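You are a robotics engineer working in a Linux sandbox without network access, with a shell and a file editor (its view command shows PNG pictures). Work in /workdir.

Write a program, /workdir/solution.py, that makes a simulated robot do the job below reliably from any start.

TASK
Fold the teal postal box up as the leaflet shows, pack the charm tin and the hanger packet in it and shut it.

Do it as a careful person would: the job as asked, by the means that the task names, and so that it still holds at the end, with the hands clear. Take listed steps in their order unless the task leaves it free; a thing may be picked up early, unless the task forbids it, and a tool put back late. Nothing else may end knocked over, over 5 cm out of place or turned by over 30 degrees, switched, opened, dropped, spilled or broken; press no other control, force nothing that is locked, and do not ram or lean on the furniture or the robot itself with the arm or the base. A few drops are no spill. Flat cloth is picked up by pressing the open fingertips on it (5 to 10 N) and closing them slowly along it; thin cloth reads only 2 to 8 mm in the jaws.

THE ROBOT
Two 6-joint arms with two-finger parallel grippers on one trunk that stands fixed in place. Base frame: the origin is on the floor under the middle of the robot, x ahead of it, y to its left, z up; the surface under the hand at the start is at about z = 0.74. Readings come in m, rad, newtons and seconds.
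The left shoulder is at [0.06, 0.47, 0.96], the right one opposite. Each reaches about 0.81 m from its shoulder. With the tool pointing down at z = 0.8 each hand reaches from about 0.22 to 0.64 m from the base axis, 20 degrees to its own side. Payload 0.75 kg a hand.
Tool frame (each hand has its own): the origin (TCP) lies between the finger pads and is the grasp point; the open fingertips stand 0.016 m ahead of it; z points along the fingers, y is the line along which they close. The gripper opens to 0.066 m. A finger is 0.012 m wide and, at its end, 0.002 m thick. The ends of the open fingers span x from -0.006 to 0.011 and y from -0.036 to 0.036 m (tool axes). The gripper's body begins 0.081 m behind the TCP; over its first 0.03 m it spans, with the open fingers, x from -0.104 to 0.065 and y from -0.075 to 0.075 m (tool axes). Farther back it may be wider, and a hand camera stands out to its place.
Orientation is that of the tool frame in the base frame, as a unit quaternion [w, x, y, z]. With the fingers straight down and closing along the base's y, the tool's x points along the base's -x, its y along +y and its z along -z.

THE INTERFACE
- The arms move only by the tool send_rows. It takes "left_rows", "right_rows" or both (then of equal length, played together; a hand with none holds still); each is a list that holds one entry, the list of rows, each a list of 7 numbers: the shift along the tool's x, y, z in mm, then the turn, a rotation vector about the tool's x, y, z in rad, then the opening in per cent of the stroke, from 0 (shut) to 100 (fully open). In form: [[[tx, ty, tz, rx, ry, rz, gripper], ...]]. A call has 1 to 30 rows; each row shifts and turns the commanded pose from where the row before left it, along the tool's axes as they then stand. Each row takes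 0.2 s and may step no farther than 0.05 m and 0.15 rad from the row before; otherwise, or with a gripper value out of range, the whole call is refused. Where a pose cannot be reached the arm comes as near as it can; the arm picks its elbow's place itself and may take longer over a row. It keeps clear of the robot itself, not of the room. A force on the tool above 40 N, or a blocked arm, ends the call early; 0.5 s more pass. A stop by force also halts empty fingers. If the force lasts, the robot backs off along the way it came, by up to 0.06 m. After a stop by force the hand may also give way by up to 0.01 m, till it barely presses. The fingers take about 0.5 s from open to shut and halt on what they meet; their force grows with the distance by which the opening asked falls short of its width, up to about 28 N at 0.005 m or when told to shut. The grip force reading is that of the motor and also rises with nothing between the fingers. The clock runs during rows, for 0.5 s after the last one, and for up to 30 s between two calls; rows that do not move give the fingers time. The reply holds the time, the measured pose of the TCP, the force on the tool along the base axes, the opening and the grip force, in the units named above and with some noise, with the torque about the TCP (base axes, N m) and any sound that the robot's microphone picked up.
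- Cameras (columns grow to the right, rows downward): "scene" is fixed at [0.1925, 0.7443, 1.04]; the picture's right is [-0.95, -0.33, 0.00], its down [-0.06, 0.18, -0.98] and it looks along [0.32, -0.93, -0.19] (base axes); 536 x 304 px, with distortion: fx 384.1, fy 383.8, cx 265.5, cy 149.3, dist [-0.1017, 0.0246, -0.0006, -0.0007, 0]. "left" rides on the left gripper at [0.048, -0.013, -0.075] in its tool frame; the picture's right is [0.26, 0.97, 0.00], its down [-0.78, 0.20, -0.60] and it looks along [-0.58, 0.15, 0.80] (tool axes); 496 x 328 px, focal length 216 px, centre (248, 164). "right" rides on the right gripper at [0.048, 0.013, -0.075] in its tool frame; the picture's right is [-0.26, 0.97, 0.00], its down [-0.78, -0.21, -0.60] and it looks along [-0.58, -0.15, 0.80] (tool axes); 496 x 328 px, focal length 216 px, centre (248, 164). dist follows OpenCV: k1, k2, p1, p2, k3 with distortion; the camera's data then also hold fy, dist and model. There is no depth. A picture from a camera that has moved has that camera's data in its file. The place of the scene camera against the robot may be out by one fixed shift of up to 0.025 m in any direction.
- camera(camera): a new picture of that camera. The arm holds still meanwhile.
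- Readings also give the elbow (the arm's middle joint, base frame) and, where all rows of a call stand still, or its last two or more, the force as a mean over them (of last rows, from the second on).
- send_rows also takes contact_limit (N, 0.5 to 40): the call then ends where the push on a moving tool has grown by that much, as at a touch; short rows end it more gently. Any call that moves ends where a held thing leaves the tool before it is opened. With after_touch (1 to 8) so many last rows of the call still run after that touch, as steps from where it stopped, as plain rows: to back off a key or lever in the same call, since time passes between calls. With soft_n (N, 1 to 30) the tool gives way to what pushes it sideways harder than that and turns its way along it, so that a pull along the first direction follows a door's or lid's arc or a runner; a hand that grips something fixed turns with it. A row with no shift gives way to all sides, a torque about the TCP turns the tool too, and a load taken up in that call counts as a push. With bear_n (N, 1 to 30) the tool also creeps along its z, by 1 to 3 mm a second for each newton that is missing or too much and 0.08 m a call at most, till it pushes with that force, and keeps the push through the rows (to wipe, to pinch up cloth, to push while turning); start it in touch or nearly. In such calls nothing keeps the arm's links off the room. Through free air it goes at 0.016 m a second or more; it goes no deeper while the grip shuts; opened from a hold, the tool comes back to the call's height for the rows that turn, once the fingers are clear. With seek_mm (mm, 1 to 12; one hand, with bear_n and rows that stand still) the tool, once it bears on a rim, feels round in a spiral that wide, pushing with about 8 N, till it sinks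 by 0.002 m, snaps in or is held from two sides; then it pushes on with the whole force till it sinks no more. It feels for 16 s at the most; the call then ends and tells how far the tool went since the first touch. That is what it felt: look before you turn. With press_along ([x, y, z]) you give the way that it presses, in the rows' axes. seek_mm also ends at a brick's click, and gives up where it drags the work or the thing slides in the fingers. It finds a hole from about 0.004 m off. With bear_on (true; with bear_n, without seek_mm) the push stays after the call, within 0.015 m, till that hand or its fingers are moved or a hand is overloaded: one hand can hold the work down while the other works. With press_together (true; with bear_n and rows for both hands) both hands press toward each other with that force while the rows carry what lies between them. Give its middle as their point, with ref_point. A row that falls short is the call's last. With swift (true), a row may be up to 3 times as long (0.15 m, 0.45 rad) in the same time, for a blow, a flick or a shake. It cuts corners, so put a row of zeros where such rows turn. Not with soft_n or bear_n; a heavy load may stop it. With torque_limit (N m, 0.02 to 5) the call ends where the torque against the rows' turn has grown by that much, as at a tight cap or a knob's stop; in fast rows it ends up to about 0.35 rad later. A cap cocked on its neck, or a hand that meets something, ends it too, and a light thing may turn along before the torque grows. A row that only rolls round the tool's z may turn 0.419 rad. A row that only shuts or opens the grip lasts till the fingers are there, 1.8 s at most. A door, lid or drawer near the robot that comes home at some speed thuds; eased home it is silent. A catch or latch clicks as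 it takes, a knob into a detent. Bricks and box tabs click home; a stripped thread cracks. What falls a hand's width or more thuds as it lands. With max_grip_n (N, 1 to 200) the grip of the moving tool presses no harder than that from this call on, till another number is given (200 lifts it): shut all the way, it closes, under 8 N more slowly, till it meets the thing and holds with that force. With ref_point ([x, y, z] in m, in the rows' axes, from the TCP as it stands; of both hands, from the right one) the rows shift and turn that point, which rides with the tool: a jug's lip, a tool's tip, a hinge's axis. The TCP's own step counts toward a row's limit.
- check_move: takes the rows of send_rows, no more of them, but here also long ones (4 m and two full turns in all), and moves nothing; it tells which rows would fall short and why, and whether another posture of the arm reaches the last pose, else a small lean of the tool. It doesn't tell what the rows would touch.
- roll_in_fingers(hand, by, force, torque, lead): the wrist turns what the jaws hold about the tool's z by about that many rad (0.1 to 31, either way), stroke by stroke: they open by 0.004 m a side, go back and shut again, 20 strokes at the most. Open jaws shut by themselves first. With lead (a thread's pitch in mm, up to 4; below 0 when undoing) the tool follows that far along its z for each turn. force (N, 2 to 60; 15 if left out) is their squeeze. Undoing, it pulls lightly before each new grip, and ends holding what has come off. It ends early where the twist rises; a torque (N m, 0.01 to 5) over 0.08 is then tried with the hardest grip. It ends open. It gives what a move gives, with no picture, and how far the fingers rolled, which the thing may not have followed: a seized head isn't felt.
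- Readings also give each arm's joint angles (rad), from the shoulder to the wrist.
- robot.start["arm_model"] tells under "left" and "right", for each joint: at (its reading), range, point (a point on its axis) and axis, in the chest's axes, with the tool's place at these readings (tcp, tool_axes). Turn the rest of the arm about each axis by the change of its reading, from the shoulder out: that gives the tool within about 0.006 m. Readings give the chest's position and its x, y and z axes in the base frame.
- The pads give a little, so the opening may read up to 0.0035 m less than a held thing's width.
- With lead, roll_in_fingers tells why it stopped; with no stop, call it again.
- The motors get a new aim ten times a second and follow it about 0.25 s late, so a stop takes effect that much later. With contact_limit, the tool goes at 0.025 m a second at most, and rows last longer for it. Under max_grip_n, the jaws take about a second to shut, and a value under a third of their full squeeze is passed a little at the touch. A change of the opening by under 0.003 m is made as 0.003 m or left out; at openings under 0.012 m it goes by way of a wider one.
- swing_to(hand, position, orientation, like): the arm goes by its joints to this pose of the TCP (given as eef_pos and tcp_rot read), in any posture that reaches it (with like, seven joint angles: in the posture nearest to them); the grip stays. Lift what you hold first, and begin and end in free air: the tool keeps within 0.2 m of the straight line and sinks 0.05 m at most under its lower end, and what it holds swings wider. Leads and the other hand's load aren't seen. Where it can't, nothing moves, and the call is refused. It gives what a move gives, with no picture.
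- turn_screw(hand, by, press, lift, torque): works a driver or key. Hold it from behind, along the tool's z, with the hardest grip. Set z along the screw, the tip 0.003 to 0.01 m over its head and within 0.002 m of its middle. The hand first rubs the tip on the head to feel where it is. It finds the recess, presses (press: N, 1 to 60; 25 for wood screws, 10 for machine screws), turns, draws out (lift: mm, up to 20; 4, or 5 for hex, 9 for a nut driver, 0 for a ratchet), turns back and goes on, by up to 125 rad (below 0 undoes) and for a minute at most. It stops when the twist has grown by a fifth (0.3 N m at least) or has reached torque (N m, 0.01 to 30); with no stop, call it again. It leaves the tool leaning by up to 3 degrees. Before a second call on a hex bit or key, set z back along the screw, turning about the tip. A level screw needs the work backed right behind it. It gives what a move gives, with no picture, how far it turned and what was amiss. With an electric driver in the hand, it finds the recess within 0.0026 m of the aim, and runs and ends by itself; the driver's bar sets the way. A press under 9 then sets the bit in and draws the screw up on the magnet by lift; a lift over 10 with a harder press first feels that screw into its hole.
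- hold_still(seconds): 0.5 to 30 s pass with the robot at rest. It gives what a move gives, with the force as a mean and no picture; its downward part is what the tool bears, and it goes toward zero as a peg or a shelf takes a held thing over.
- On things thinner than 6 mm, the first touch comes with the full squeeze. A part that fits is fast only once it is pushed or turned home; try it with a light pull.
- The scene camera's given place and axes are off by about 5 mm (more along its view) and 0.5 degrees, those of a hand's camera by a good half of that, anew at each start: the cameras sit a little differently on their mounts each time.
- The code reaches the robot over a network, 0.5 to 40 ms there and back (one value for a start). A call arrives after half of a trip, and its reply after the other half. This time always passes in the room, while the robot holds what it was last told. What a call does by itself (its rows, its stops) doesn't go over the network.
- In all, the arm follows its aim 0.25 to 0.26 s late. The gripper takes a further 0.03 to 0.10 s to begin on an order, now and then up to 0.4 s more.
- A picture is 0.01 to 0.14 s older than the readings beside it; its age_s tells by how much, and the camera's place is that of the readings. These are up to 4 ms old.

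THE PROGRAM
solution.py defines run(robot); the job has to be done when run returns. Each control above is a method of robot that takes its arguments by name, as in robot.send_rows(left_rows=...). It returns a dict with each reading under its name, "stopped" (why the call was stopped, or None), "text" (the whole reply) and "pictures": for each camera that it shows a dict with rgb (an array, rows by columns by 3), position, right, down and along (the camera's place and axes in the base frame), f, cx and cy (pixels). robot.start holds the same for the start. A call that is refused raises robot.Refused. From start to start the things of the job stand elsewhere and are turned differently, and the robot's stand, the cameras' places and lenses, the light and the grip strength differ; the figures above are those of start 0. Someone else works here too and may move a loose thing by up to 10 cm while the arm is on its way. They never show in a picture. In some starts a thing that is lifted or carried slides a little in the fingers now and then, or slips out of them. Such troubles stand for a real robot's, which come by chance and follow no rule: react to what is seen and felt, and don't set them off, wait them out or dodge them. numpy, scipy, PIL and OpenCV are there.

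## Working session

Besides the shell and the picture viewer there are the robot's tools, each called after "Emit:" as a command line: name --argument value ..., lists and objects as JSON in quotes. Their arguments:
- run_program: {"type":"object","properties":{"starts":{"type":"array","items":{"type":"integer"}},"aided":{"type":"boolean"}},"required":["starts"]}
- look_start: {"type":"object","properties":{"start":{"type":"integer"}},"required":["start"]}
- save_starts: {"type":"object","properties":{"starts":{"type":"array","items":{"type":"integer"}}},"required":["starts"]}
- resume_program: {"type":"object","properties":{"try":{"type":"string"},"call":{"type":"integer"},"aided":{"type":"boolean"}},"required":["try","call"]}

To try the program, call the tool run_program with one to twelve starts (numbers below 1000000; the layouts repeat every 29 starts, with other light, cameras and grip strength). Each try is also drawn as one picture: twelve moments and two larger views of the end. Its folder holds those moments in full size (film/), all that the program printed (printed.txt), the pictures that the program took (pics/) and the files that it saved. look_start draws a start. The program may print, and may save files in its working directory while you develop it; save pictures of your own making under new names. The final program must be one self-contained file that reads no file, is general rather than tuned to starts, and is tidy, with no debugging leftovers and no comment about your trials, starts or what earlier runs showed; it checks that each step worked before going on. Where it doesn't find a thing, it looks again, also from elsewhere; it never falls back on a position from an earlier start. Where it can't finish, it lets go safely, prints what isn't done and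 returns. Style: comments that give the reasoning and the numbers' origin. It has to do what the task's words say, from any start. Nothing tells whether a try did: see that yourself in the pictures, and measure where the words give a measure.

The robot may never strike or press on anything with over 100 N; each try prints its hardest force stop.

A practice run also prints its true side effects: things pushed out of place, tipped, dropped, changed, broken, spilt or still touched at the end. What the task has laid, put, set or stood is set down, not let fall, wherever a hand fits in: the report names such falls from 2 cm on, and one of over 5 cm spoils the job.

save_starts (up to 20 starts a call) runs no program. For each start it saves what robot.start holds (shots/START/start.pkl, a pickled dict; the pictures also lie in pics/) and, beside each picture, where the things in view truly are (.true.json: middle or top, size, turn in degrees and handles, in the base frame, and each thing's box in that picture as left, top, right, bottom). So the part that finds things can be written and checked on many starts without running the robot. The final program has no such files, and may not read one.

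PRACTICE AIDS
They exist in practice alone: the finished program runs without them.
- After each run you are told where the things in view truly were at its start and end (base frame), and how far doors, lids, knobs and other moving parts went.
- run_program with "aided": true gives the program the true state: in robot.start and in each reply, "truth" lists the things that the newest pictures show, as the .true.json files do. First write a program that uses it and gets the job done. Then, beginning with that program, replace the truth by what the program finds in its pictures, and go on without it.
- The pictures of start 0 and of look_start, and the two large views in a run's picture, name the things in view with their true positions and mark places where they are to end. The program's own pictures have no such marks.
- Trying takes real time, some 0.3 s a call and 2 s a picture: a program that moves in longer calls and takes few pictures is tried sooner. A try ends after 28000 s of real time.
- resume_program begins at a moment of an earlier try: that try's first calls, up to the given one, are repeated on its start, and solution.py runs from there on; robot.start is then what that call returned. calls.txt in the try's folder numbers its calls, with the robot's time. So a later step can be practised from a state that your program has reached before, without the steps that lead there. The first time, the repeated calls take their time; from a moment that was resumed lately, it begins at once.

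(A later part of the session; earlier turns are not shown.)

Emit:
resume_program --try "113_start60" --call 407 --aided true

```text
start 60: the program ran to its end; ended at 1353 s after 491 calls; force stops 0; side effects: none; picture: runs/116_start60/film.png
truly, at the start (base frame, m): teal postal box middle [0.399, 0.024, 0.741], turned -123.0 degrees; charm tin middle [0.493, 0.212, 0.748], turned -138.0 degrees; teal postal box inside top [0.4, 0.023, 0.743], turned -123.0 degrees; hanger packet middle [0.531, -0.323, 0.748], turned 20.0 degrees; teal postal box right lid wing middle [0.472, -0.128, 0.741], turned to 0.0 degrees (shut 90.0, open 0.0); teal postal box right back ear middle [0.407, -0.097, 0.741], turned to 0.0 degrees (shut 90.0, open 0.0); teal postal box right side middle [0.346, -0.057, 0.741], turned to 0.0 degrees (shut 90.0, open 0.0); teal postal box wall top middle [0.318, 0.077, 0.741], turned to -0.0 degrees (shut 90.0, open 0.0); teal postal box inner wall middle [0.299, 0.089, 0.741], turned to 0.0 degrees (shut 90.0, open 0.0); teal postal box front wall middle [0.337, 0.064, 0.741], turned to -0.0 degrees (shut 90.0, open 0.0); teal postal box left front ear middle [0.389, 0.145, 0.741], turned to -0.0 degrees (shut 90.0, open 0.0); teal postal box lid middle [0.518, -0.055, 0.741], turned to -0.0 degrees (shut 90.0, open 0.0); teal postal box back wall middle [0.46, -0.017, 0.741], turned to -0.0 degrees (shut 90.0, open 0.0); teal postal box lid flap middle [0.571, -0.09, 0.741], turned to 0.0 degrees (shut 90.0, open 0.0); teal postal box left side middle [0.451, 0.104, 0.741], turned to 0.0 degrees (shut 90.0, open 0.0); teal postal box right front ear middle [0.283, -0.015, 0.741], turned to -0.0 degrees (shut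 90.0, open 0.0)
truly, at the end (base frame, m): teal postal box middle [0.38, 0.088, 0.741], turned 178.0 degrees; charm tin middle [0.5, 0.239, 0.748], turned -137.0 degrees; teal postal box inside top [0.38, 0.087, 0.743], turned 178.0 degrees; hanger packet middle [0.531, -0.323, 0.748], turned 20.0 degrees; teal postal box lid flap middle [0.376, -0.082, 0.821], turned to 72.0 degrees (shut 90.0, open 0.0); teal postal box left lid wing middle [0.446, -0.041, 0.793], turned to 100.7 degrees (shut 90.0, open 0.0); teal postal box wall top middle [0.382, 0.14, 0.781], turned to 78.5 degrees (shut 90.0, open 0.0); teal postal box lid middle [0.377, -0.044, 0.78], turned to 13.5 degrees (shut 90.0, open 0.0); teal postal box inner wall middle [0.382, 0.136, 0.763], turned to 100.3 degrees (shut 90.0, open 0.0); teal postal box front wall middle [0.382, 0.143, 0.761], turned to 89.4 degrees (shut 90.0, open 0.0); teal postal box right lid wing middle [0.307, -0.037, 0.793], turned to 99.9 degrees (shut 90.0, open 0.0); teal postal box right side middle [0.304, 0.091, 0.761], turned to 90.9 degrees (shut 90.0, open 0.0); teal postal box right back ear middle [0.325, 0.039, 0.76], turned to 89.2 degrees (shut 90.0, open 0.0); teal postal box left side middle [0.457, 0.086, 0.761], turned to 90.5 degrees (shut 90.0, open 0.0); teal postal box left back ear middle [0.433, 0.036, 0.761], turned to 88.7 degrees (shut 90.0, open 0.0); teal postal box back wall middle [0.378, 0.016, 0.748], turned to 18.9 degrees (shut 90.0, open 0.0)
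truly, parts that move: teal postal box right lid wing turns from 90 (shut) to 0 (open) degrees: 0 at the start, 0 to 168.3 on the way, 99.9 at the end; teal postal box right back ear turns from 90 (shut) to 0 (open) degrees: 0 at the start, 0 to 89.5 on the way, 89.2 at the end; teal postal box right side turns from 90 (shut) to 0 (open) degrees: 0 at the start, 0 to 90.9 on the way, 90.9 at the end; teal postal box wall top turns from 90 (shut) to 0 (open) degrees: -0 at the start, -0 to 79.3 on the way, 78.5 at the end; teal postal box inner wall turns from 90 (shut) to 0 (open) degrees: 0 at the start, 0 to 101.6 on the way, 100.3 at the end; teal postal box front wall turns from 90 (shut) to 0 (open) degrees: -0 at the start, -0 to 90.6 on the way, 89.4 at the end; teal postal box left front ear turns from 90 (shut) to 0 (open) degrees: -0 at the start, -0 to 89.5 on the way, 89.5 at the end; teal postal box lid turns from 90 (shut) to 0 (open) degrees: -0 at the start, -0 to 51.9 on the way, 13.5 at the end
UNFINISHED folding the back wall
```

```bash
cd /workdir && ls && cat src/j_job.py && tail -60 runs/116_start60/log.txt
```

```text
fin.sh
mk.sh
pics
runs
shots
show.py
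solution.py
src
start0
tmp


# ---------------------------------------------------------------- the whole job
class Unfinished(Exception):
    """The job can't be finished."""


class Job(Looking, Folding, Sliding, Packing):
    def achieve(self, what, done, step, tries=4, enough=None):
        """Repeat step, looking at the box after each go, until done. After the last go, enough will do."""
        for _ in range(tries):
            if done():
                return
            try:
                step()
            except Setback as setback:
                print("%s: %s" % (what, setback))
                self.recover()
            self.take_stock()
        if not (enough or done)():
            raise Unfinished(what)

    def take_stock(self):
        for _ in range(3):
            try:
                return self.inspect()
            except Setback as setback:
                print("looking at the box: %s" % setback)
                self.recover()
        raise Unfinished("making out the box")

    def clear(self, stages):
        """Set tin and packet aside where they lie in the way of the hands, or of the box in these stages."""
        for thing in self.things:
            def out_of_the_way():
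                return thing.place is not None and (self.packed(thing) and self.box.rolled()
                                                    or self.in_the_way(thing.outline(thing.place, thing.turn), stages).max() < 0)
            self.achieve("moving the %s aside" % thing.name, out_of_the_way, lambda: self.park(self.find(thing), stages), 6)

    def bring(self, x, lid_y, within=0.01):
        """Slide the box to where the arms reach what the next step needs."""
        def off():
            goal = self.placed(x, lid_y)
            return max(np.linalg.norm((goal.x - self.box.x)[:2] * [1, 0.6]) / within, abs(wrap(goal.x[5] - self.box.x[5])) / 0.07)

        def step():
            goal = self.placed(x, lid_y)
            self.clear(self.way_to(goal))
            (self.drag if self.handles() else self.slide)(self.placed(x, lid_y))

        self.achieve("sliding the box into reach", lambda: off() < 1, step, 9, lambda: off() < 2.5)
        self.clear([self.box])

    def fold(self, what, done, place, step, **options):
        """place: the arguments of bring() for this step."""
        def placed_step():
            self.bring(*place)
            step()
        self.achieve("folding " + what, done, placed_step, **options)

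    def settle_on_a_place(self):
        """Choose which arm takes the lid, and where along y the fingers have table under them all round the box."""
        self.orient(self.box.x[5])

        def margin(middle):
            self.middle = middle
            fingers = [self.placed(x, 0).at(self.flip * a, v, 0) for x, a, v in
                       ((0.345, 125, 0), (0.396, -125, 0), (0.38, 0, -148), (0.396, 60, 235), (0.396, 104, 171))]
            return min(self.site.inside(np.array(fingers)).min(), 0.025) - abs(middle) / 10

        self.middle = max(np.linspace(-0.1, 0.1, 21), key=margin)

    def work(self):
        """Each step's place is where the working arm has the most reach to spare and still keeps off the robot's stand."""
        def side_is_up(tag, least=86):
            return self.box["side" + tag] > least or self.box["fear" + tag] > 45

        def lid_is_up(least):
            return self.box["lid"] + self.box["back"] > least or self.box["side" + self.far] > 25

        def leaf_is(name, least):
            return lambda: self.box[name] > least

        def lid_slope():
            return self.box["back"] + self.box["lid"]

        def later():
            return max(self.box["wingL"], self.box["wingR"]) > 45  # DEV

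        def is_shut():
            # Only the tucked flap keeps the back wall up. A lid sunk between teal walls shows few edges and reads some
            # degrees short, so its last stretch is judged by what the finger has felt.
            return self.level and self.box["back"] > 78 and self.box["back"] + self.box["lid"] > 165

        def shut_further():
            self.level = False
            if self.box["back"] > 72:
                return self.press_lid()
            self.bring(0.385, -0.06, 0.025)
            self.shut()

        self.fold("the lid", lambda: lid_is_up(10), (0.345, 0), self.set_lid, tries=6, enough=lambda: lid_is_up(6.5))
        for tag, x in ((self.far, 0.345), (self.near, 0.418)):
            self.fold("a side", lambda: side_is_up(tag), (x, 0), lambda: self.fold_side(tag),
                      tries=6, enough=lambda: side_is_up(tag, 78))
        for end, tag in product(("fear", "bear"), (self.far, self.near)):
            self.fold("an ear", lambda: 70 < self.box[end + tag] < 112, (0.384, 0, 0.012), lambda: self.fold_ear(end, tag))
        self.fold("the front wall", lambda: self.box["front"] > 40, (0.378, 0, 0.025), self.raise_front)
        self.fold("the inner wall", lambda: self.box.rolled(), (0.378, 0, 0.03), self.roll_over)
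        self.fold("the back wall", lambda: lid_slope() > 36 or later(), (0.385, -0.06, 0.02), self.lift_lid)
        self.fold("the back wall", lambda: self.box["back"] > 40 or later(), (0.385, -0.06, 0.025), self.raise_back)
        self.fold("the lid open", lambda: lid_slope() < 24 or later(), (0.385, -0.06, 0.04), self.lay_back)
        for tag, x in ((self.far, 0.362), (self.near, 0.395)):
            # A wing has to rest a little past square to pass inside its side.
            self.fold("a wing", leaf_is("wing" + tag, 91), (x, -0.06, 0.012), lambda: self.fold_leaf("wing" + tag, 167),
                      tries=5, enough=leaf_is("wing" + tag, 85))
        self.fold("the flap", leaf_is("flap", 55), (0.385, -0.06, 0.02), lambda: self.fold_leaf("flap", 120))
        self.fold("the back wall", lambda: lid_slope() > 36, (0.385, -0.06, 0.02), self.lift_lid)
        self.achieve("packing", lambda: not self.unpacked(), lambda: self.pack(self.find(self.unpacked()[0])), 14)
        self.achieve("shutting the lid", is_shut, shut_further, 5)

    def undone(self):
        folded = self.box is not None and self.box["flap"] > 55
        loose = self.unpacked() if folded else self.things
        return ["folding the box"] * (not folded) + ["packing the " + thing.name for thing in loose] + ["shutting the lid"]


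def run(robot):
    job = Job(Rig(robot))
    try:
        job.survey()
        job.settle_on_a_place()
        job.work()
        print("The box is folded, packed and shut.")
    except (Unfinished, Setback) as trouble:
        print("Gave up: %s. Not done: %s." % (trouble, ", ".join(job.undone())))
        if job.site is not None:
            job.recover()
     k83 #645 e[ 1.8 -1.4 -0.9] push[-3. -0. -1.] w3/3 wingR=122 tilt18
     k86 #649 e[ 1.6  1.  -2.7] push[-2. -0. -3.] w0/0 wingR=146 tilt18
     k89 #653 e[ 3.4  1.6 -2.8] push[-1. -0. -2.] w0/0 wingR=164 tilt18
leaf   #655 F [ -4.  110.8   5.5] e[ 1.  -9.2 -1. ] F[ 10  20 -40] L [-51.3 149.4   9.7] e[-3.7  0.6 -1.5] F[ 3 -2 -2] wingR=168 tilt18
  inspect #664 wingR=100  | m0.79 [0.3 0.2] 0.6 wingL~106
== folding the flap #664
== moving the charm tin aside #664
  chose (Way(hand='left', span=0.05, lean=0, heading=0, turn=0, goal=0), ()) 0.042
  charm tin #667 0.93 [493.5 213. ] 0 err [0.5 1. ] 42 z0.748
at     #672 F [  87.2 -149.3    4.3] e[-1.9  0.3 -0.7] F[2 1 0] 
got 48.6#674 F [  87.4 -149.1    3.9] e[-1.6  0.5 -1.1] F[1 0 1] 
put    #680 F [  92.6 -177.4    3.9] e[-1.8 -0.5 -0.1] F[ 3  1 -2] 
  charm tin #684 0.90 [498.5 240. ] 0 err [-1.5  1. ] 43 z0.748
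  inspect #689  | m0.81 [0.6 0. ] 0.6 wingL~106
  chose (20, -1) 0.018
  chose ((-28, 142), 35, 0, -90) 0.006
under  #698 L [ 28.7 196.2  28.8] e[ 0.7  1.3 -0.6] F[ 0 -1  0] 
held   #705 F [-31.8 139.8   2.5] e[-3.8 -2.2 -0.6] F[  6   9 -33] L [ 27.6 194.6  26.4] e[-0.4 -0.3 -2.9] F[-3  3  5] flap=14 tilt19
     k92 #708 e[-4.8 -1.7  1.8] push[ 0. -4.  7.] w61/60 flap=34 tilt19
     k95 #712 e[-4.1 -1.  -0.2] push[ 0. -5.  5.] w53/52 flap=42 tilt19
     k98 #716 e[-3.8 -0.3 -0.7] push[ 0. -6.  4.] w44/43 flap=56 tilt19
     k101 #720 e[-3.4  0.4 -0.1] push[ 0. -7.  2.] w36/35 (0.396 0.066 177) flap=70 tilt19
     k104 #724 e[-2.7 -0.8  1.1] push[ 0. -7.  0.] w30/30 flap=88 tilt19
     k107 #728 e[-1.6  1.2  1.9] push[ 0. -7. -1.] w30/30 flap=97 tilt19
     k110 #732 e[ 3.2 -0.9  0.1] push[ 0. -5. -2.] w29/30 flap=117 tilt19
leaf   #734 F [-31.6 138.4   2.9] e[-3.6 -3.6 -0.2] F[  8  13 -36] L [ 21.1 162.7  30.2] e[-3.3 -2.1 -0.7] F[ 1 -3 -2] flap=125 tilt19
  inspect #743 (0.397 0.064 178) lid=7 flap=72  | m0.82 [-0.4  1.6] 0.1 wingL~107
== folding the back wall #743
  chose -1 0.019
  chose ((0, 5), 25, 0, 180) 0.009
     k113 #760 e[ 2.6  0.4 -2.3] push[ 0. -0.  1.] w66/65 (0.395 0.067 178) 
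     k116 #764 e[ 1.4 -1.2 -1.7] push[ 0. -1.  1.] w63/63 back=23 lid=12 
     k119 #768 e[ 1.8 -0.2 -1.8] push[ 0. -2.  1.] w60/59 back=40 lid=18 
     k122 #772 e[ 0.6 -1.4 -1.9] push[ 0. -2.  0.] w54/55 back=54 lid=24 
  inspect #781 (0.392 0.071 178) back=19 lid=13  | m0.78 [ 0.7 -0.7] 0.3 wingL~106
== folding the back wall #781
  chose -1 0.032
  chose ((0, 5), 25, 0, 180) 0.009
     k125 #799 e[-1.7 -1.4  1.3] push[ 0. -1.  2.] w66/65 (0.391 0.073 178) back=10 lid=10 
     k128 #803 e[ 0.1  0.8 -0.9] push[ 0. -1.  1.] w63/63 back=22 lid=12 
     k131 #807 e[ 0.8 -1.4 -1.8] push[ 0. -1.  1.] w60/59 back=39 lid=19 
     k134 #811 e[-0.5  0.5 -0.7] push[ 0. -2.  0.] w54/55 back=53 lid=23 
  inspect #820 (0.388 0.078 178) back=19 lid=13  | m0.81 [-0.5  0. ] 0.6 wingL~107
== folding the back wall #820
  chose -1 0.033
  chose ((0, 5), 25, 0, 180) 0.009
     k137 #837 e[ 0.6 -1.4  0.2] push[ 0. -1.  1.] w66/65 back=11 lid=10 
     k140 #841 e[-1.5 -0.5 -1.6] push[ 0. -1.  1.] w63/63 back=23 lid=12 
     k143 #845 e[ 1.1 -0.8 -2.5] push[ 0. -1.  1.] w60/59 back=40 lid=18 
     k146 #849 e[ 0.2 -0.6 -1.6] push[ 0. -1.  0.] w54/55 back=54 lid=23 
  inspect #858 (0.384 0.083 178) back=19 lid=13  | m0.81 [0.1 0.1] 0.7 wingL~106
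== folding the back wall #858
  chose -1 0.033
  chose ((0, 5), 25, 0, 180) 0.009
     k149 #877 e[ 0.9 -1.5 -0.2] push[ 0. -1.  1.] w66/65 (0.383 0.085 178) back=10 lid=10 
     k152 #881 e[ 0.5 -0.5 -1.1] push[ 0. -1.  1.] w63/63 back=23 lid=12 
     k155 #885 e[ 1.9 -1.5 -1.4] push[ 0. -2.  1.] w60/59 back=40 lid=18 
     k158 #889 e[-0.2  0.1 -2. ] push[ 0. -2.  0.] w54/55 back=53 lid=23 
  inspect #898 (0.380 0.088 178) back=19 lid=14  | m0.81 [0.5 0.2] 0.9 wingL~106
!! UNFINISHED folding the back wall
```

```bash
cd /workdir && cat src/g_fold.py
```

```text
# ---------------------------------------------------------------- folding
SET = 0.59  # the share of its greatest angle that a crease keeps
# The opening with which slanting fingers sit on the outer corner of the front wall, which is 9.5 mm thick. The load spreads
# them by 2 mm; any wider, the upper tip would drop inside the wall, and the jaws would lever the box over.
NOTCH = 0.008


class Arc:
    """Poses of the open gripper whose outer finger follows a panel round its crease."""

    def __init__(self, box, name, edge, side, width, lean_along, camera):
        R, t = box.frames()[PANELS[name].parent]
        self.centre, self.out = t + R @ PANELS[name].hinge, R @ PANELS[name].outward
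        self.along = np.cross(self.out, Z) * np.sign(np.cross(self.out, Z) @ side)
        self.edge, self.width, self.floor = edge, width, 0.0
        self.upright = rot(np.cross(Z, self.along), lean_along) @ frame(-Z, x=self.along * camera)

    def radial(self, angle):
        return self.out * np.cos(np.radians(angle)) + Z * np.sin(np.radians(angle))

    def pose(self, angle, radius, lean, along=0.0):
        """The pad's end at this place round the crease, its lowest corner level with the panel's underside."""
        R = rot(np.cross(Z, self.out), lean) @ self.upright
        end = finger(self.width, np.sign(R[:, 1] @ self.out))[:4] @ R.T
        lead = end.mean(0)
        lead = lead + self.out * ((end - lead) @ self.out).min() + Z * (end - lead)[:, 2].min()
        point = self.centre + self.along * along + self.radial(angle) * radius + Z * (self.floor - CARD / 2)
        return point - lead, R


class Folding(Work):
    """The creases take some 5 to 10 N at a wall's rim. The other hand holds the box down with about 20 N meanwhile, and each
    overbent crease is held for some seconds, since it takes its set only slowly."""

    def touch_down(self, hand, arc, lean, along):
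        """Set the finger on the table just outside the panel's edge and note how high the table feels."""
        rig = self.rig
        arc.floor = 0.004
        self.alight(hand, arc.pose(0, arc.edge + 0.008, lean, along))
        arc.floor, rig.arms[hand].push = 0.0, -Z * 9
        rig.move({hand: arc.pose(0, arc.edge + 0.008, lean, along)}, 0.002)
        arc.floor = rig.error(hand)[2]

    def lift(self, hand, arc, radius, leans, along, angles, preload):
        """Raise a panel by its edge, which the finger's pad presses toward the crease."""
        rig = self.rig
        rig.bear({hand: rig.arms[hand].push * Z - arc.out * preload, self.other(hand): -Z * 24 + arc.out * preload / 2})
        along += rig.error(hand) @ arc.along
        self.note("loaded", [hand])
        angles = np.linspace(*angles, int(np.radians(angles[1] - angles[0]) * radius / 0.003) + 2)
        rig.play({hand: [arc.pose(a, radius, lean, along) for a, lean in zip(angles, np.linspace(*leans, len(angles)))]},
                 pushes={hand: [arc.radial(a + 90) * 3 - arc.radial(a) * preload for a in angles]})
        self.note("lifted", [hand])
        if rig.error(hand) @ arc.out < -0.015:  # with nothing to press on, the soft arm swings in by about 20 mm
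            raise Setback("the finger has slipped off the card's edge")

    def get_under(self, hand, arc, lean, along, depth, hold):
        """The lid's hand presses the raised lid flat, which rocks the rest of the blank off the table. The finger
        slides under the panel's edge, and the lid's hand goes over to hold the floor down."""
        rig, holder = self.rig, self.lid_hand
        rock = tip_pose(self.at(0, 140, 2.8), hold[1])
        self.approach({hand: arc.pose(0, arc.edge + 0.008, lean, along), holder: rock}, {hand: arc.width, holder: 0.0})
        arc.floor = 0.003
        self.alight(hand, arc.pose(0, arc.edge + 0.008, lean, along))
        self.hold(holder, rock, 14, 0.021)
        self.note("rocked")
        rig.move({hand: arc.pose(0, arc.edge - depth, lean, along)}, 0.003)
        self.note("under", [hand])
        rig.bear({holder: np.zeros(3)})
        rig.move({holder: (rock[0] + Z * 0.021, rock[1])}, 0.002)
        rig.move({holder: [(rock[0] + Z * 0.04, rock[1]), (hold[0] + Z * 0.04, hold[1])]})
        self.note("let go", [hand])
        rig.move({holder: (hold[0] + Z * 0.02, hold[1])})
        rig.settle(holder, tries=1)
        rig.move({holder: (hold[0] - Z * 0.001, hold[1])}, 0.003)
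        self.note("down")
        rig.bear({holder: -Z * 20})
        arc.floor = 0.0
        self.note("held")

    def fold_side(self, tag, top=160):
        """Raise a side with the open gripper's outer finger and lay it over to top degrees. Its ears then meet the front
        and the back wall and give way outward. The far side is at the end of the arm's reach, so the hand leans more."""
        rig, name, hand, holder = self.rig, "side" + tag, self.front_hand, self.lid_hand
        a, first, ears = (1 if tag == self.far else -1), self.box[name], ["fear" + tag, "bear" + tag]
        marks = (0, 0.047, 24), (90, 0.032, 20), (top, 0.032, 20)

        def arc_of(option):
            return Arc(self.box, name, 0.039, self.own(hand), 0.06, *option)

        def stages(option):
            return [(arc_of(option).pose(*mark, 0.015), self.box.copy(**{name: mark[0]}), 0.06) for mark in marks]

        option = self.choose(product((30, 38, 22) if tag == self.far else (14, 7), (1, -1)),
                             lambda o: self.clearance(hand, stages(o), self.flat_panels() + [name] + ears), 0.005)
        arc = arc_of(option)
        hold = self.plan_hold(holder, [(10 * a, 30), (0, 42)], stages(option))
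        if first < 25:
            # Rocked up, the edge stands this high; a finger that reaches deeper than fits under it shoves the blank away.
            height = 0.108 * np.sin(np.radians(self.box["lid"] + self.box["back"]))
            self.get_under(hand, arc, 24, 0.015, np.clip(height * np.tan(np.radians(24)), 0.006, 0.01), hold)
            self.lift(hand, arc, 0.031, (24, 20), 0.015, (5, 36), 6)
        else:
            entry = arc.pose(first - 25, 0.045, 20, 0.015)
            self.approach({hand: entry, holder: hold}, {hand: arc.width, holder: 0.0})
            self.hold(holder, hold, 22)
            rig.move({hand: entry}, 0.012)
        angles = np.linspace(45 if first < 25 else first - 15, top, 16)
        rig.play({hand: [arc.pose(t, 0.032, 20, 0.015) for t in angles]},
                 pushes={hand: [arc.radial(t + 90) * 4 for t in angles]})
        for _ in range(3):
            short = -rig.error(hand) @ arc.radial(top + 80)
            self.note("short", [hand])
            if short < 0.002:
                break
            rig.bear({hand: arc.radial(top + 80) * (np.linalg.norm(rig.arms[hand].push) + 3)})
        rig.call("hold_still", seconds=10)
        self.note("over", [hand])
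        rig.bear({hand: np.zeros(3), holder: -Z * 10})
        rig.move({hand: [arc.pose(135, 0.038, 20, 0.015), arc.pose(105, 0.055, 20, 0.015)]}, 0.008)
        self.box = self.box.copy(**{name: SET * top}, **dict.fromkeys(ears, -40))
        self.withdraw(*HANDS)

    def fold_ear(self, end, tag, top=152):
        """Pinch an ear from above, swing it in to top degrees and back to 90. The pinch also sets its side upright."""
        rig, name, side = self.rig, end + tag, "side" + tag
        hand = self.front_hand if end == "fear" else self.lid_hand
        holder, a, v = self.other(hand), (1 if tag == self.far else -1), (1 if end == "bear" else -1)
        first = self.box[name]

        def stage(camera, angle, wall=None):
            wall = np.interp(angle, (first, 30), (self.box[side], 88)) if wall is None else wall
            box = self.box.copy(**{name: angle, side: wall})
            R = frame(-Z, x=camera * box.copy(**{name: max(angle, 0)}).frames()[name][0] @ PANELS[name].outward)
            return tip_pose(box.on(name, self.flip * a * 96, v * 88), R), box, 0.0

        camera = self.choose((1, -1), lambda c: self.clearance(
            hand, [stage(c, t) for t in np.linspace(first, top, 6)], [name, side]), 0.02)
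        start = stage(camera, first)
        path = [stage(camera, t) for t in np.linspace(max(first, 0), top, 21)]
        hold = self.plan_hold(holder, [(0, -72 * v), (0, -40 * v)], [start] + path[::4])
        self.approach({hand: start[0], holder: hold}, {hand: 0.04, holder: 0.0})
        self.hold(holder, hold, 16)
        rig.move({hand: start[0]}, 0.012)
        rig.settle(hand, tries=2)
        if first < 0:
            rig.play({hand: [stage(camera, t)[0] for t in np.linspace(first, 0, 8)]}, {hand: np.linspace(0.03, 0.012, 8)})
        rig.grip(hand, 0.0, max_grip_n=12)
        self.note("pinch %.1f" % (rig.width(hand) * 1e3), [hand])
        n = len(path) // 3
        for part in (path[:n], path[n:2 * n], path[2 * n:]):
            poses, boxes, _ = zip(*part)
            rig.play({hand: list(poses)}, pushes={hand: [box.frames()[name][0][:, 2] * 3 for box in boxes]})
            self.note("ear", [hand])
        rig.call("hold_still", seconds=6)
        rig.arms[hand].push = np.zeros(3)
        rig.play({hand: [stage(camera, t, 90)[0] for t in np.linspace(top, 90, 10)]})
        self.note("back", [hand])
        rig.grip(hand, 0.016)
        self.box[name] = self.box[side] = 90
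        self.withdraw(*HANDS)

    def raise_front(self):
        """Raise front wall, wall top and inner wall as one, by their end, up to the ears. They spring back to 51 degrees."""
        rig, hand, holder = self.rig, self.front_hand, self.lid_hand

        def arc_of(option):
            return Arc(self.box, "front", 0.0828, X, 0.04, *option)

        def stages(option):
            return [(arc_of(option).pose(t, r, 35), self.box.copy(front=min(t, 90)), 0.04)
                    for t, r in ((0, 0.09), (60, 0.07), (100, 0.07))]

        option = self.choose(product((0, 12, -12), (-1, 1)),
                             lambda o: self.clearance(hand, stages(o), ["base", "front", "top", "inner"]), 0.005)
        arc = arc_of(option)
        hold = self.plan_hold(holder, [(0, 30), (0, 40)], stages(option))
        self.get_under(hand, arc, 35, 0.0, 0.012, hold)
        angles = np.linspace(5, 100, 26)
        rig.play({hand: [arc.pose(t, 0.07, np.interp(t, (0, 35), (35, 28))) for t in angles]},
                 pushes={hand: [arc.radial(t + 90) * 3 for t in angles]})
        self.note("front", [hand])
        rig.call("hold_still", seconds=6)
        rig.arms[hand].push = np.zeros(3)
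        rig.move({hand: [arc.pose(75, 0.075, 28), arc.pose(50, 0.09, 28), arc.pose(50, 0.125, 28)]}, 0.012)
        self.box = self.box.copy(front=51, top=3, inner=1)
        self.withdraw(*HANDS)

    def straddle(self, front, top, inner, hug=False):
        """Pose, box and opening that put the inner finger on the inner wall. The outer finger stays clear behind the
        front wall or, with hug, holds it upright."""
        box = self.box.copy(front=front, top=top, inner=inner)
        R = self.stance(0, -np.interp(front + top + inner, (200, 245), (25, 10)), (-1, 0))
        side = self.rear_finger(R)[0]
        tip = tip_of(touching(box, "inner", (0, -129 if hug else -131), R, 0.0, (side,)))
        if hug:
            width = (self.local(tip)[1] + 55.6) / 1000
            return tip_pose(tip, R, width, side), box, width - 0.001
        for width in np.linspace(0.042, STROKE, 13):
            pose = tip_pose(tip, R, width, side)
            if gap_to_box(pose[0] + finger_skin(width, (-side,), 0.002) @ R.T, box, ("base",)) > 0.005:
                break
        return pose, box, width

    def roll_over(self):
        """Roll wall top and inner wall over the ears. Simply pushed over, the wall top closes to 98 degrees and the
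        tabs wedge on the floor. So the front wall is let lean out again, and the inner wall is levered down over the
        ears' rim, which bends its own crease. Then both fingers close the fold."""
        rig, hand, holder = self.rig, self.front_hand, self.lid_hand
        front, top, inner = (self.box[name] for name in ("front", "top", "inner"))

        def path(*marks, hug=False):
            return [self.straddle(*angles, hug) for a, b in zip(marks, marks[1:]) for angles in np.linspace(a, b, 4)[1:]]

        def push(stages, force, most):
            poses, boxes, widths = zip(*stages)
            rig.follow(hand, poses, widths, [box.frames()["inner"][0][:, 2] for box in boxes], force, most)

        # Front wall, wall top and inner wall in degrees. From landed on, the inner wall slides over the rim of the ears.
        start, landed, halfway, levered = (front - 10, top - 4, inner - 4), (77, 97, 12), (79, 74, 49), (85, 48, 92)
        if top + inner < 35:
            over = path(start, (88, top, inner), (90, 35, 12), (85, 70, 12), landed) + path(landed, halfway)
        else:  # already hooked by a go that didn't latch
            over = path(start, (72, 64, 44), halfway)
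        lever, hug = path(halfway, (81, 56, 78), levered), path((90, 58, 74), (90, 78, 88), hug=True)
        hold = self.plan_hold(holder, [(0, 32), (0, 42)], (over + lever + hug)[::-3])
        (p, R), _, width = self.straddle(*start)
        self.approach({hand: (p + Z * 0.04, R), holder: hold}, {hand: width, holder: 0.0})
        self.hold(holder, hold, 22)
        rig.move({hand: (p, R)}, 0.012)
        rig.settle(hand, tries=2)
        try:
            push(over + lever, 1, 18)
            rig.call("hold_still", seconds=4)
            self.note("levered", [hand])
            push(hug, 3, 5)
            self.press_tabs()
        except Setback:
            # Unlatched, the fold springs open and would hang on half-open jaws.
            rig.arms[hand].push = np.zeros(3)
            rig.grip(hand, STROKE)
            raise

    def press_tabs(self):
        """Pinch the inner wall to the front wall and rock the hand. Rocked outward, the inner finger rises and lifts the
        dragging tabs off the floor; rocked inward, it takes the wall down with it till they click into their slots."""
        rig, hand = self.rig, self.front_hand
        tip, rig.clicks = self.at(0, -50.9, 15), 0

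        def pinch(lean, force, grip, width=0.0):
            rig.arms[hand].push = -Z * force
            rig.squeeze(hand, tip_pose(tip, self.stance(0, lean, (-1, 0))), width, max_grip_n=grip)

        pinch(-9, 0, 16)
        self.withdraw(self.lid_hand)
        # Grip and downward force in N, gently at first. Both walls and the ears between them are 9.5 mm thick.
        for grip, force in [(16, 16)] * 2 + [(22, 16)] * 2 + [(22, 22)] + [(28, 22)] * 3:
            pinch(-6, 0, grip)
            closed = rig.width(hand) < 0.0115
            self.note("pinch w%.1f" % (rig.width(hand) * 1e3), [hand])
            if rig.width(hand) > 0.022:
                raise Setback("the inner wall doesn't come up to the front wall")
            for lean in (0, 4, 8, 11) if closed else (8,):
                pinch(lean, force * closed, grip)
            self.note("tabs%d" % rig.clicks, [hand])
< truncated lines 268-309 >
... finger keeps clear of that hand."""
        rig, hand, holder = self.rig, self.lid_hand, self.front_hand
        u = np.sign(PANELS[name].outward[0])
        flat = self.rocked()

        def stage(option, angle):
            outward, camera = option
            if name == "flap":
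                point = self.flip * 28, np.interp(angle, (20, 60), (213, 214.5))
                lean = np.interp(angle, (30, 120), (55, 35))
                width = np.interp(angle, (30, 80, 135, top), (0.06, 0.03, 0.03, 0.01))
            else:
                point = u * np.interp(angle, (30, 80, 130, 160), (99, 95, 95, 97)), 158
                lean, width = np.interp(angle, (40, 110), (57, 42)), np.interp(angle, (40, 120), (STROKE, 0.0))
            swing = rot(Z, -u * np.interp(angle, (50, 120), (outward, 0)))
            R = swing @ self.stance(0, lean, (camera, 0))
            box = flat.copy(**{name: angle})
            return touching(box, name, point, R, width, self.rear_finger(R)), box, width

        first = 24
        option = self.choose(product((20, 12, 5, 0), (-1, 1)), lambda o: self.clearance(
            hand, [stage(o, t) for t in np.linspace(first, top, 6)], ["lid", name]), 0.003)
        path = [stage(option, t) for t in np.linspace(first, top, 21)]
        places = [(-28, 150), (-28, 142)] if name == "flap" else [(self.flip * u * 5, 120), (self.flip * u * -8, 120)]
        hold = self.plan_hold(holder, places, path[::4], ("lid",))
        (under, R), _, width = path[0]
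        under[2] = TABLE + lowest(R, width) + 0.0025
        behind = under - unit(R[:, 2] * [1, 1, 0]) * 0.02
        self.approach({hand: (behind, R), holder: hold}, {hand: width, holder: 0.0})
        self.alight(hand, (behind + Z * 0.002, R))
        rig.move({hand: (under, R)}, 0.004)
        rig.settle(hand, within=0.002, tries=2)
        self.note("under", [hand])
        self.hold(holder, hold, 27, self.box.on("lid", 0, 150)[2] - TABLE + 0.008)
        self.note("held")
        poses, boxes, widths = zip(*path)
        rig.follow(hand, poses, widths, [box.frames()[name][0][:, 2] for box in boxes], 8 if name == "flap" else 6, holder=holder)
        self.note("leaf")
        rig.call("hold_still", seconds=8)
        rig.arms[hand].push = np.zeros(3)
        poses, _, widths = zip(*(stage(option, t) for t in np.linspace(top, 80, 8)))
        rig.play({hand: list(poses)}, {hand: widths})
        self.box[name] = SET * top
        self.release(holder, 0.02)
        self.withdraw(*HANDS)

    def overhang(self):
        """By how much the flap, 30 mm long, juts beyond the lid's end."""
        return 0.03 * max(0, np.cos(np.radians(self.box["flap"])))

    def lift_lid(self, top=50):
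        """Lift the lid by its end. The back wall springs back from 50 degrees to 20, which leaves the tray open from above
        and the lid high enough for the hand to get behind it."""
        rig, hand, holder = self.rig, self.lid_hand, self.front_hand

        def stage(camera, angle):
            box = self.box.copy(back=angle, lid=np.interp(angle, (0, 6, 12, 25), (self.box["lid"], 21, 30, 38)))
            R = self.stance(0, np.interp(angle, (12, 45), (55, 38)), (camera, 0))
            width = np.interp(angle, (0, 45), (STROKE, 0.055))
            return touching(box, "lid", (0, np.interp(angle, (0, 20), (176, 168))), R, width, self.rear_finger(R)), box, width

        angles = np.r_[0, 3, 6, 9, np.linspace(12, top, 8)]
        camera = self.choose((-1, 1), lambda c: self.clearance(hand, [stage(c, t) for t in angles[::2]], ("lid", "flap")))
        path = [stage(camera, t) for t in angles]
        hold = self.plan_hold(holder, [(0, 5), (0, -5)], path[::3] + path[-1:])
        (under, R), _, width = path[0]
        under[2] = TABLE + lowest(R, width) + 0.0025
        behind = under + self.dir(0, 1) * (0.018 + self.overhang())
        self.approach({hand: (behind, R), holder: hold}, {hand: width, holder: 0.0})
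        self.hold(holder, hold, 18)
        self.alight(hand, (behind + Z * 0.002, R))
        rig.move({hand: (under, R)}, 0.004)
        poses, boxes, widths = zip(*path)
        rig.follow(hand, poses, widths, [box.frames()["lid"][0][:, 2] for box in boxes], 2)
        rig.call("hold_still", seconds=6)
        rig.arms[hand].push = np.zeros(3)
        p, R = poses[-1]
        rig.move({hand: (p + self.dir(0, 1) * 0.11, R)}, 0.012)
        self.box["back"], self.box["lid"] = 18, 26
        self.withdraw(*HANDS)

    def on_lid(self, opened, camera, total):
        """Pose, box and opening with the shut fingers on the lid, 75 mm from its crease, when back wall and lid are bent by
        total degrees together. The back wall's crease has the longer lever and gives way first."""
        back = np.interp(total, (min(opened["back"] + opened["lid"], 129), 130), (opened["back"], 90))
        box = opened.copy(back=back, lid=total - back)
        R = self.stance(0, np.interp(total, (70, 110, 160), (58, 46, 30)), (camera, 0))
        return touching(box, "lid", (0, 168), R, 0.0, (-1, 1)), box, 0.0

    def push_lid(self, opened, camera, totals, force, most=24):
        poses, boxes, widths = zip(*(self.on_lid(opened, camera, total) for total in totals))
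        return self.rig.follow(self.lid_hand, poses, widths, [box.frames()["lid"][0][:, 2] for box in boxes], force, most)

    def on_root(self, camera):
        """Stages that take the back wall up to the ears by a push 12 mm from the lid's crease, which hardly bends the lid."""
        first, stages = self.box["back"], []
        for angle in np.linspace(first, 88, 13):
            box = self.box.copy(back=angle, lid=np.interp(angle, (first, 88), (self.box["lid"], max(self.box["lid"], 44))))
            # While the lid is low, the gripper's body has to stay behind its end, and so behind a flap that is still flat.
            point = 0, np.interp(angle, *(((20, 35), (123, 105)) if box["flap"] > 30 else ((20, 55), (144, 105))))
            stages.append((touching(box, "lid", point, self.stance(0, 50, (camera, 0)), 0.0, (-1, 1)), box, 0.0))
        return stages

    def crease_back(self, camera):
        """If the lid bends ahead of the back wall, the wings run into the back ears instead of passing over them."""
        rig, hand = self.rig, self.lid_hand
        poses, boxes, widths = zip(*self.on_root(camera))
        rig.move({hand: poses[0]}, 0.012)
        rig.follow(hand, poses, widths, [box.frames()["lid"][0][:, 2] for box in boxes], 2, 12)
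        self.note("root")
        rig.call("hold_still", seconds=5)
        rig.arms[hand].push = np.zeros(3)
        rig.move({hand: (poses[-1][0] + self.dir(0, 1) * (0.06 + self.overhang()), poses[-1][1])}, 0.008)
        self.box["back"] = 47

    def brace(self, camera, path):
        """Bring the lid's hand behind the lid. The lid is to swing over the floor on this path, so the other hand holds the box
        by the front wall: one fingertip on its top, one against its outer face. Returns that hand's pose and camera side."""
        rig, hand, holder, inward = self.rig, self.lid_hand, self.front_hand, self.dir(0, 1)

        def nest(option):
            return tip_pose(self.at(0, -55.5, 39), self.stance(0, -option[0], (option[1], 0)))

        others = cKDTree(np.vstack([hand_points(pose, 0.0) for pose, _, _ in path[::3]]))
        option = self.choose(product((45, 50), (-1, 1)), lambda o: self.clearance(
            holder, [(nest(o), box, NOTCH) for _, box, _ in path[::4]], ("front", "top", "inner"), others))
        p, R = nest(option)
        behind = self.on_lid(self.box, camera, self.box["back"] + self.box["lid"])[0]
        behind = behind[0] + inward * (0.045 + self.overhang()), behind[1]
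        self.approach({hand: behind, holder: (p, R)}, {hand: 0.0, holder: NOTCH})
        rig.move({hand: behind, holder: (p + Z * 0.012, R)}, 0.012)
        rig.settle(holder, hand)
        rig.move({holder: (p - Z * 0.003, R)}, 0.003)
        rig.bear({holder: -Z * 16})
        rig.bear({holder: -Z * 18 + inward * 4})
        self.note("nest")
        if rig.error(holder)[2] < -0.002:
            raise Setback("the fingers have slipped off the front wall")
        return p, R, option[1]

    def raise_back(self):
        """Stand the back wall against the ears. It springs back to 47 degrees, which leaves the lid nearly upright."""
        rig, hand, holder = self.rig, self.lid_hand, self.front_hand
        camera = self.choose((-1, 1), lambda c: self.clearance(hand, self.on_root(c)[::2], ("back", "lid", "flap")))
        p, R, _ = self.brace(camera, self.on_root(camera))
        self.crease_back(camera)
        rig.bear({holder: np.zeros(3)})
        rig.move({holder: (p - R[:, 2] * 0.015, R)}, 0.008)
        self.withdraw(*HANDS)

    def lay_back(self):
        """Draw the lid back down onto the table. In the air it gives way to any push on a wing, and its hand can't reach past
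        it into the tray. Back wall and lid then rest at about 10 degrees each."""
        rig, hand, holder = self.rig, self.lid_hand, self.front_hand

        def stage(option, share):
            box = self.box.copy(back=self.box["back"] * share, lid=self.box["lid"] * share)
            return tip_pose(box.on("lid", 0, 186, 2 + 6 * share), self.stance(0, option[0], (option[1], 0))), box, 0.0

        option = self.choose(product((10, 20, 0), (-1, 1)), lambda o: self.clearance(
            hand, [stage(o, share) for share in np.linspace(1, 0, 5)], ("lid", "flap")))
        path = [stage(option, share) for share in np.linspace(1, 0, 13)]
        (p, R), box, _ = path[0]
        entry = p + box.frames()["lid"][0][:, 2] * 0.022
        hold = self.plan_hold(holder, [(0, 5), (0, -5)], [((entry, R), box, 0.0)] + path[::3])
        self.approach({hand: (vec(*entry[:2], self.over_all() - 0.02), R), holder: hold}, {hand: 0.0, holder: 0.0})
        self.hold(holder, hold, 18)
        rig.move({hand: [(entry, R)] + [pose for pose, _, _ in path]}, 0.012)
        rig.bear({hand: -Z * 5})
        self.note("down")
        rig.call("hold_still", seconds=10)
        self.release(hand, 0.05)
        self.box["back"], self.box["lid"] = 10, 8
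        self.withdraw(*HANDS)

    def shut(self):
        """The lid's hand pushes the lid over while the other one holds the front wall. The flap has to stay sprung, since its
        rubbing on the inner wall is what keeps the box shut; so a finger's back then guides it in like a shoehorn."""
        rig, hand, holder = self.rig, self.lid_hand, self.front_hand
        opened, inward = self.box.copy(back=max(self.box["back"], 50)), self.dir(0, 1)
        first = opened["back"] + opened["lid"]

        def stage(camera, total):
            return self.on_lid(opened, camera, total)

        totals = np.linspace(first, 145, 17)
        camera = self.choose((-1, 1), lambda c: self.clearance(
            hand, self.on_root(c)[::4] + [stage(c, t) for t in np.linspace(first, 180, 7)], ("back", "lid", "flap")))
        path = [stage(camera, t) for t in totals]
        start, (p, R, facing) = path[0][0], self.brace(camera, path)

        def horn(v, w, lean, width=0.03):
            """The inner finger's tip at (v, w); the outer finger is outside the front wall."""
            R = self.stance(0, -lean, (facing, 0))
            return tip_pose(self.at(0, v, w), R, width, *self.rear_finger(R))

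        def give_up(why, *back_through):
            rig.arms[hand].push = np.zeros(3)
            rig.move({hand: [stage(camera, t)[0] for t in back_through]}, 0.006)
            raise Setback(why)

        def together(pose, horn_force, total, force):
            lid, box, _ = stage(camera, total)
            rig.arms[holder].push = inward * horn_force
            rig.arms[hand].push = box.frames()["lid"][0][:, 2] * force - inward * horn_force / 2
            rig.move({holder: pose, hand: lid}, 0.003)
            self.note("tuck", [holder, hand])

        self.crease_back(camera)
        rig.move({hand: [(start[0] + inward * 0.025, start[1]), start]}, 0.012)
        force = self.push_lid(opened, camera, totals, 2)
        self.box["back"], self.box["lid"] = 52, 40
        self.note("half")
        rig.bear({holder: np.zeros(3)})
        rig.move({holder: [(p - R[:, 2] * 0.015, R), horn(-64, 62, 28)]}, 0.008, widths={holder: 0.03})
        rig.settle(holder, tries=2)
        self.note("over")
        if np.linalg.norm(rig.error(hand)) > 0.01:
            # The lid has met something, and the box has slid off under that push now that it isn't held.
            give_up("the lid catches on the box", 130, 110, 90)
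        # The finger bends the flap in, dips behind the inner wall (v = -47, w = 40) and lies back to let the lid's edge by.
        together(horn(-52, 54, 27), 1, 145, force)
        together(horn(-39, 46, 26), 4, 145, force)
        together(horn(-38, 30, 35), 2, 154, force + 2)
        together(horn(-40, 31, 44), 0, 160, force + 4)
        force = self.push_lid(opened, camera, (162, 165, 168), force + 4)
        self.note("in", [holder, hand])
        if rig.error(hand)[2] > 0.006:
            # With the flap's end still over the rim, it would follow the finger out and be pressed flat.
            give_up("the flap doesn't slide in", 150, 130, 110, 90)
        # The finger leaves along its own back, so that its pad lifts off the rim instead of dragging the box along, and
        # the jaws open, so that the wall can't cant between them.
        rig.bear({hand: -Z * min(force, 4)})
        for v, w, width in ((-42, 37, 0.034), (-45, 44, 0.04), (-49, 52, 0.046)):
            rig.move({holder: horn(v, w, 44, width)}, 0.003, widths={holder: width})
            self.note("out", [holder, hand])
        rig.move({holder: horn(-78, 82, 44, width)}, 0.012)
        self.note("off", [holder, hand])
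        self.press_home(camera, (174, 178, 181))

    def press_home(self, camera, totals):
        """Press the lid level. 14 N is enough for the flap's rubbing and doesn't flatten one that stands on the wall."""
        rig, hand = self.rig, self.lid_hand
        self.push_lid(self.box.copy(back=90, lid=40), camera, totals, 6, 14)
        self.note("down")
        self.level = rig.error(hand)[2] < 0.005
        rig.call("hold_still", seconds=3)
        self.box["back"], self.box["lid"], self.box["flap"] = 87, 94, 84
        self.release(hand, 0.02)
        self.withdraw(*HANDS)

    def press_lid(self):
        """Finish a lid whose flap is in, but not all the way."""
        hand, opened = self.lid_hand, self.box.copy(back=90, lid=40)
        totals = np.linspace(min(self.box["back"] + self.box["lid"], 175) - 8, 181, 7)
        camera = self.choose((-1, 1), lambda c: self.clearance(
            hand, [self.on_lid(opened, c, t) for t in totals[::2]], ("lid", "flap")))
        first = self.on_lid(opened, camera, totals[0])[0]
        self.approach({hand: first}, {hand: 0.0}, [first])
        self.alight(hand, first)
        self.press_home(camera, totals)
```

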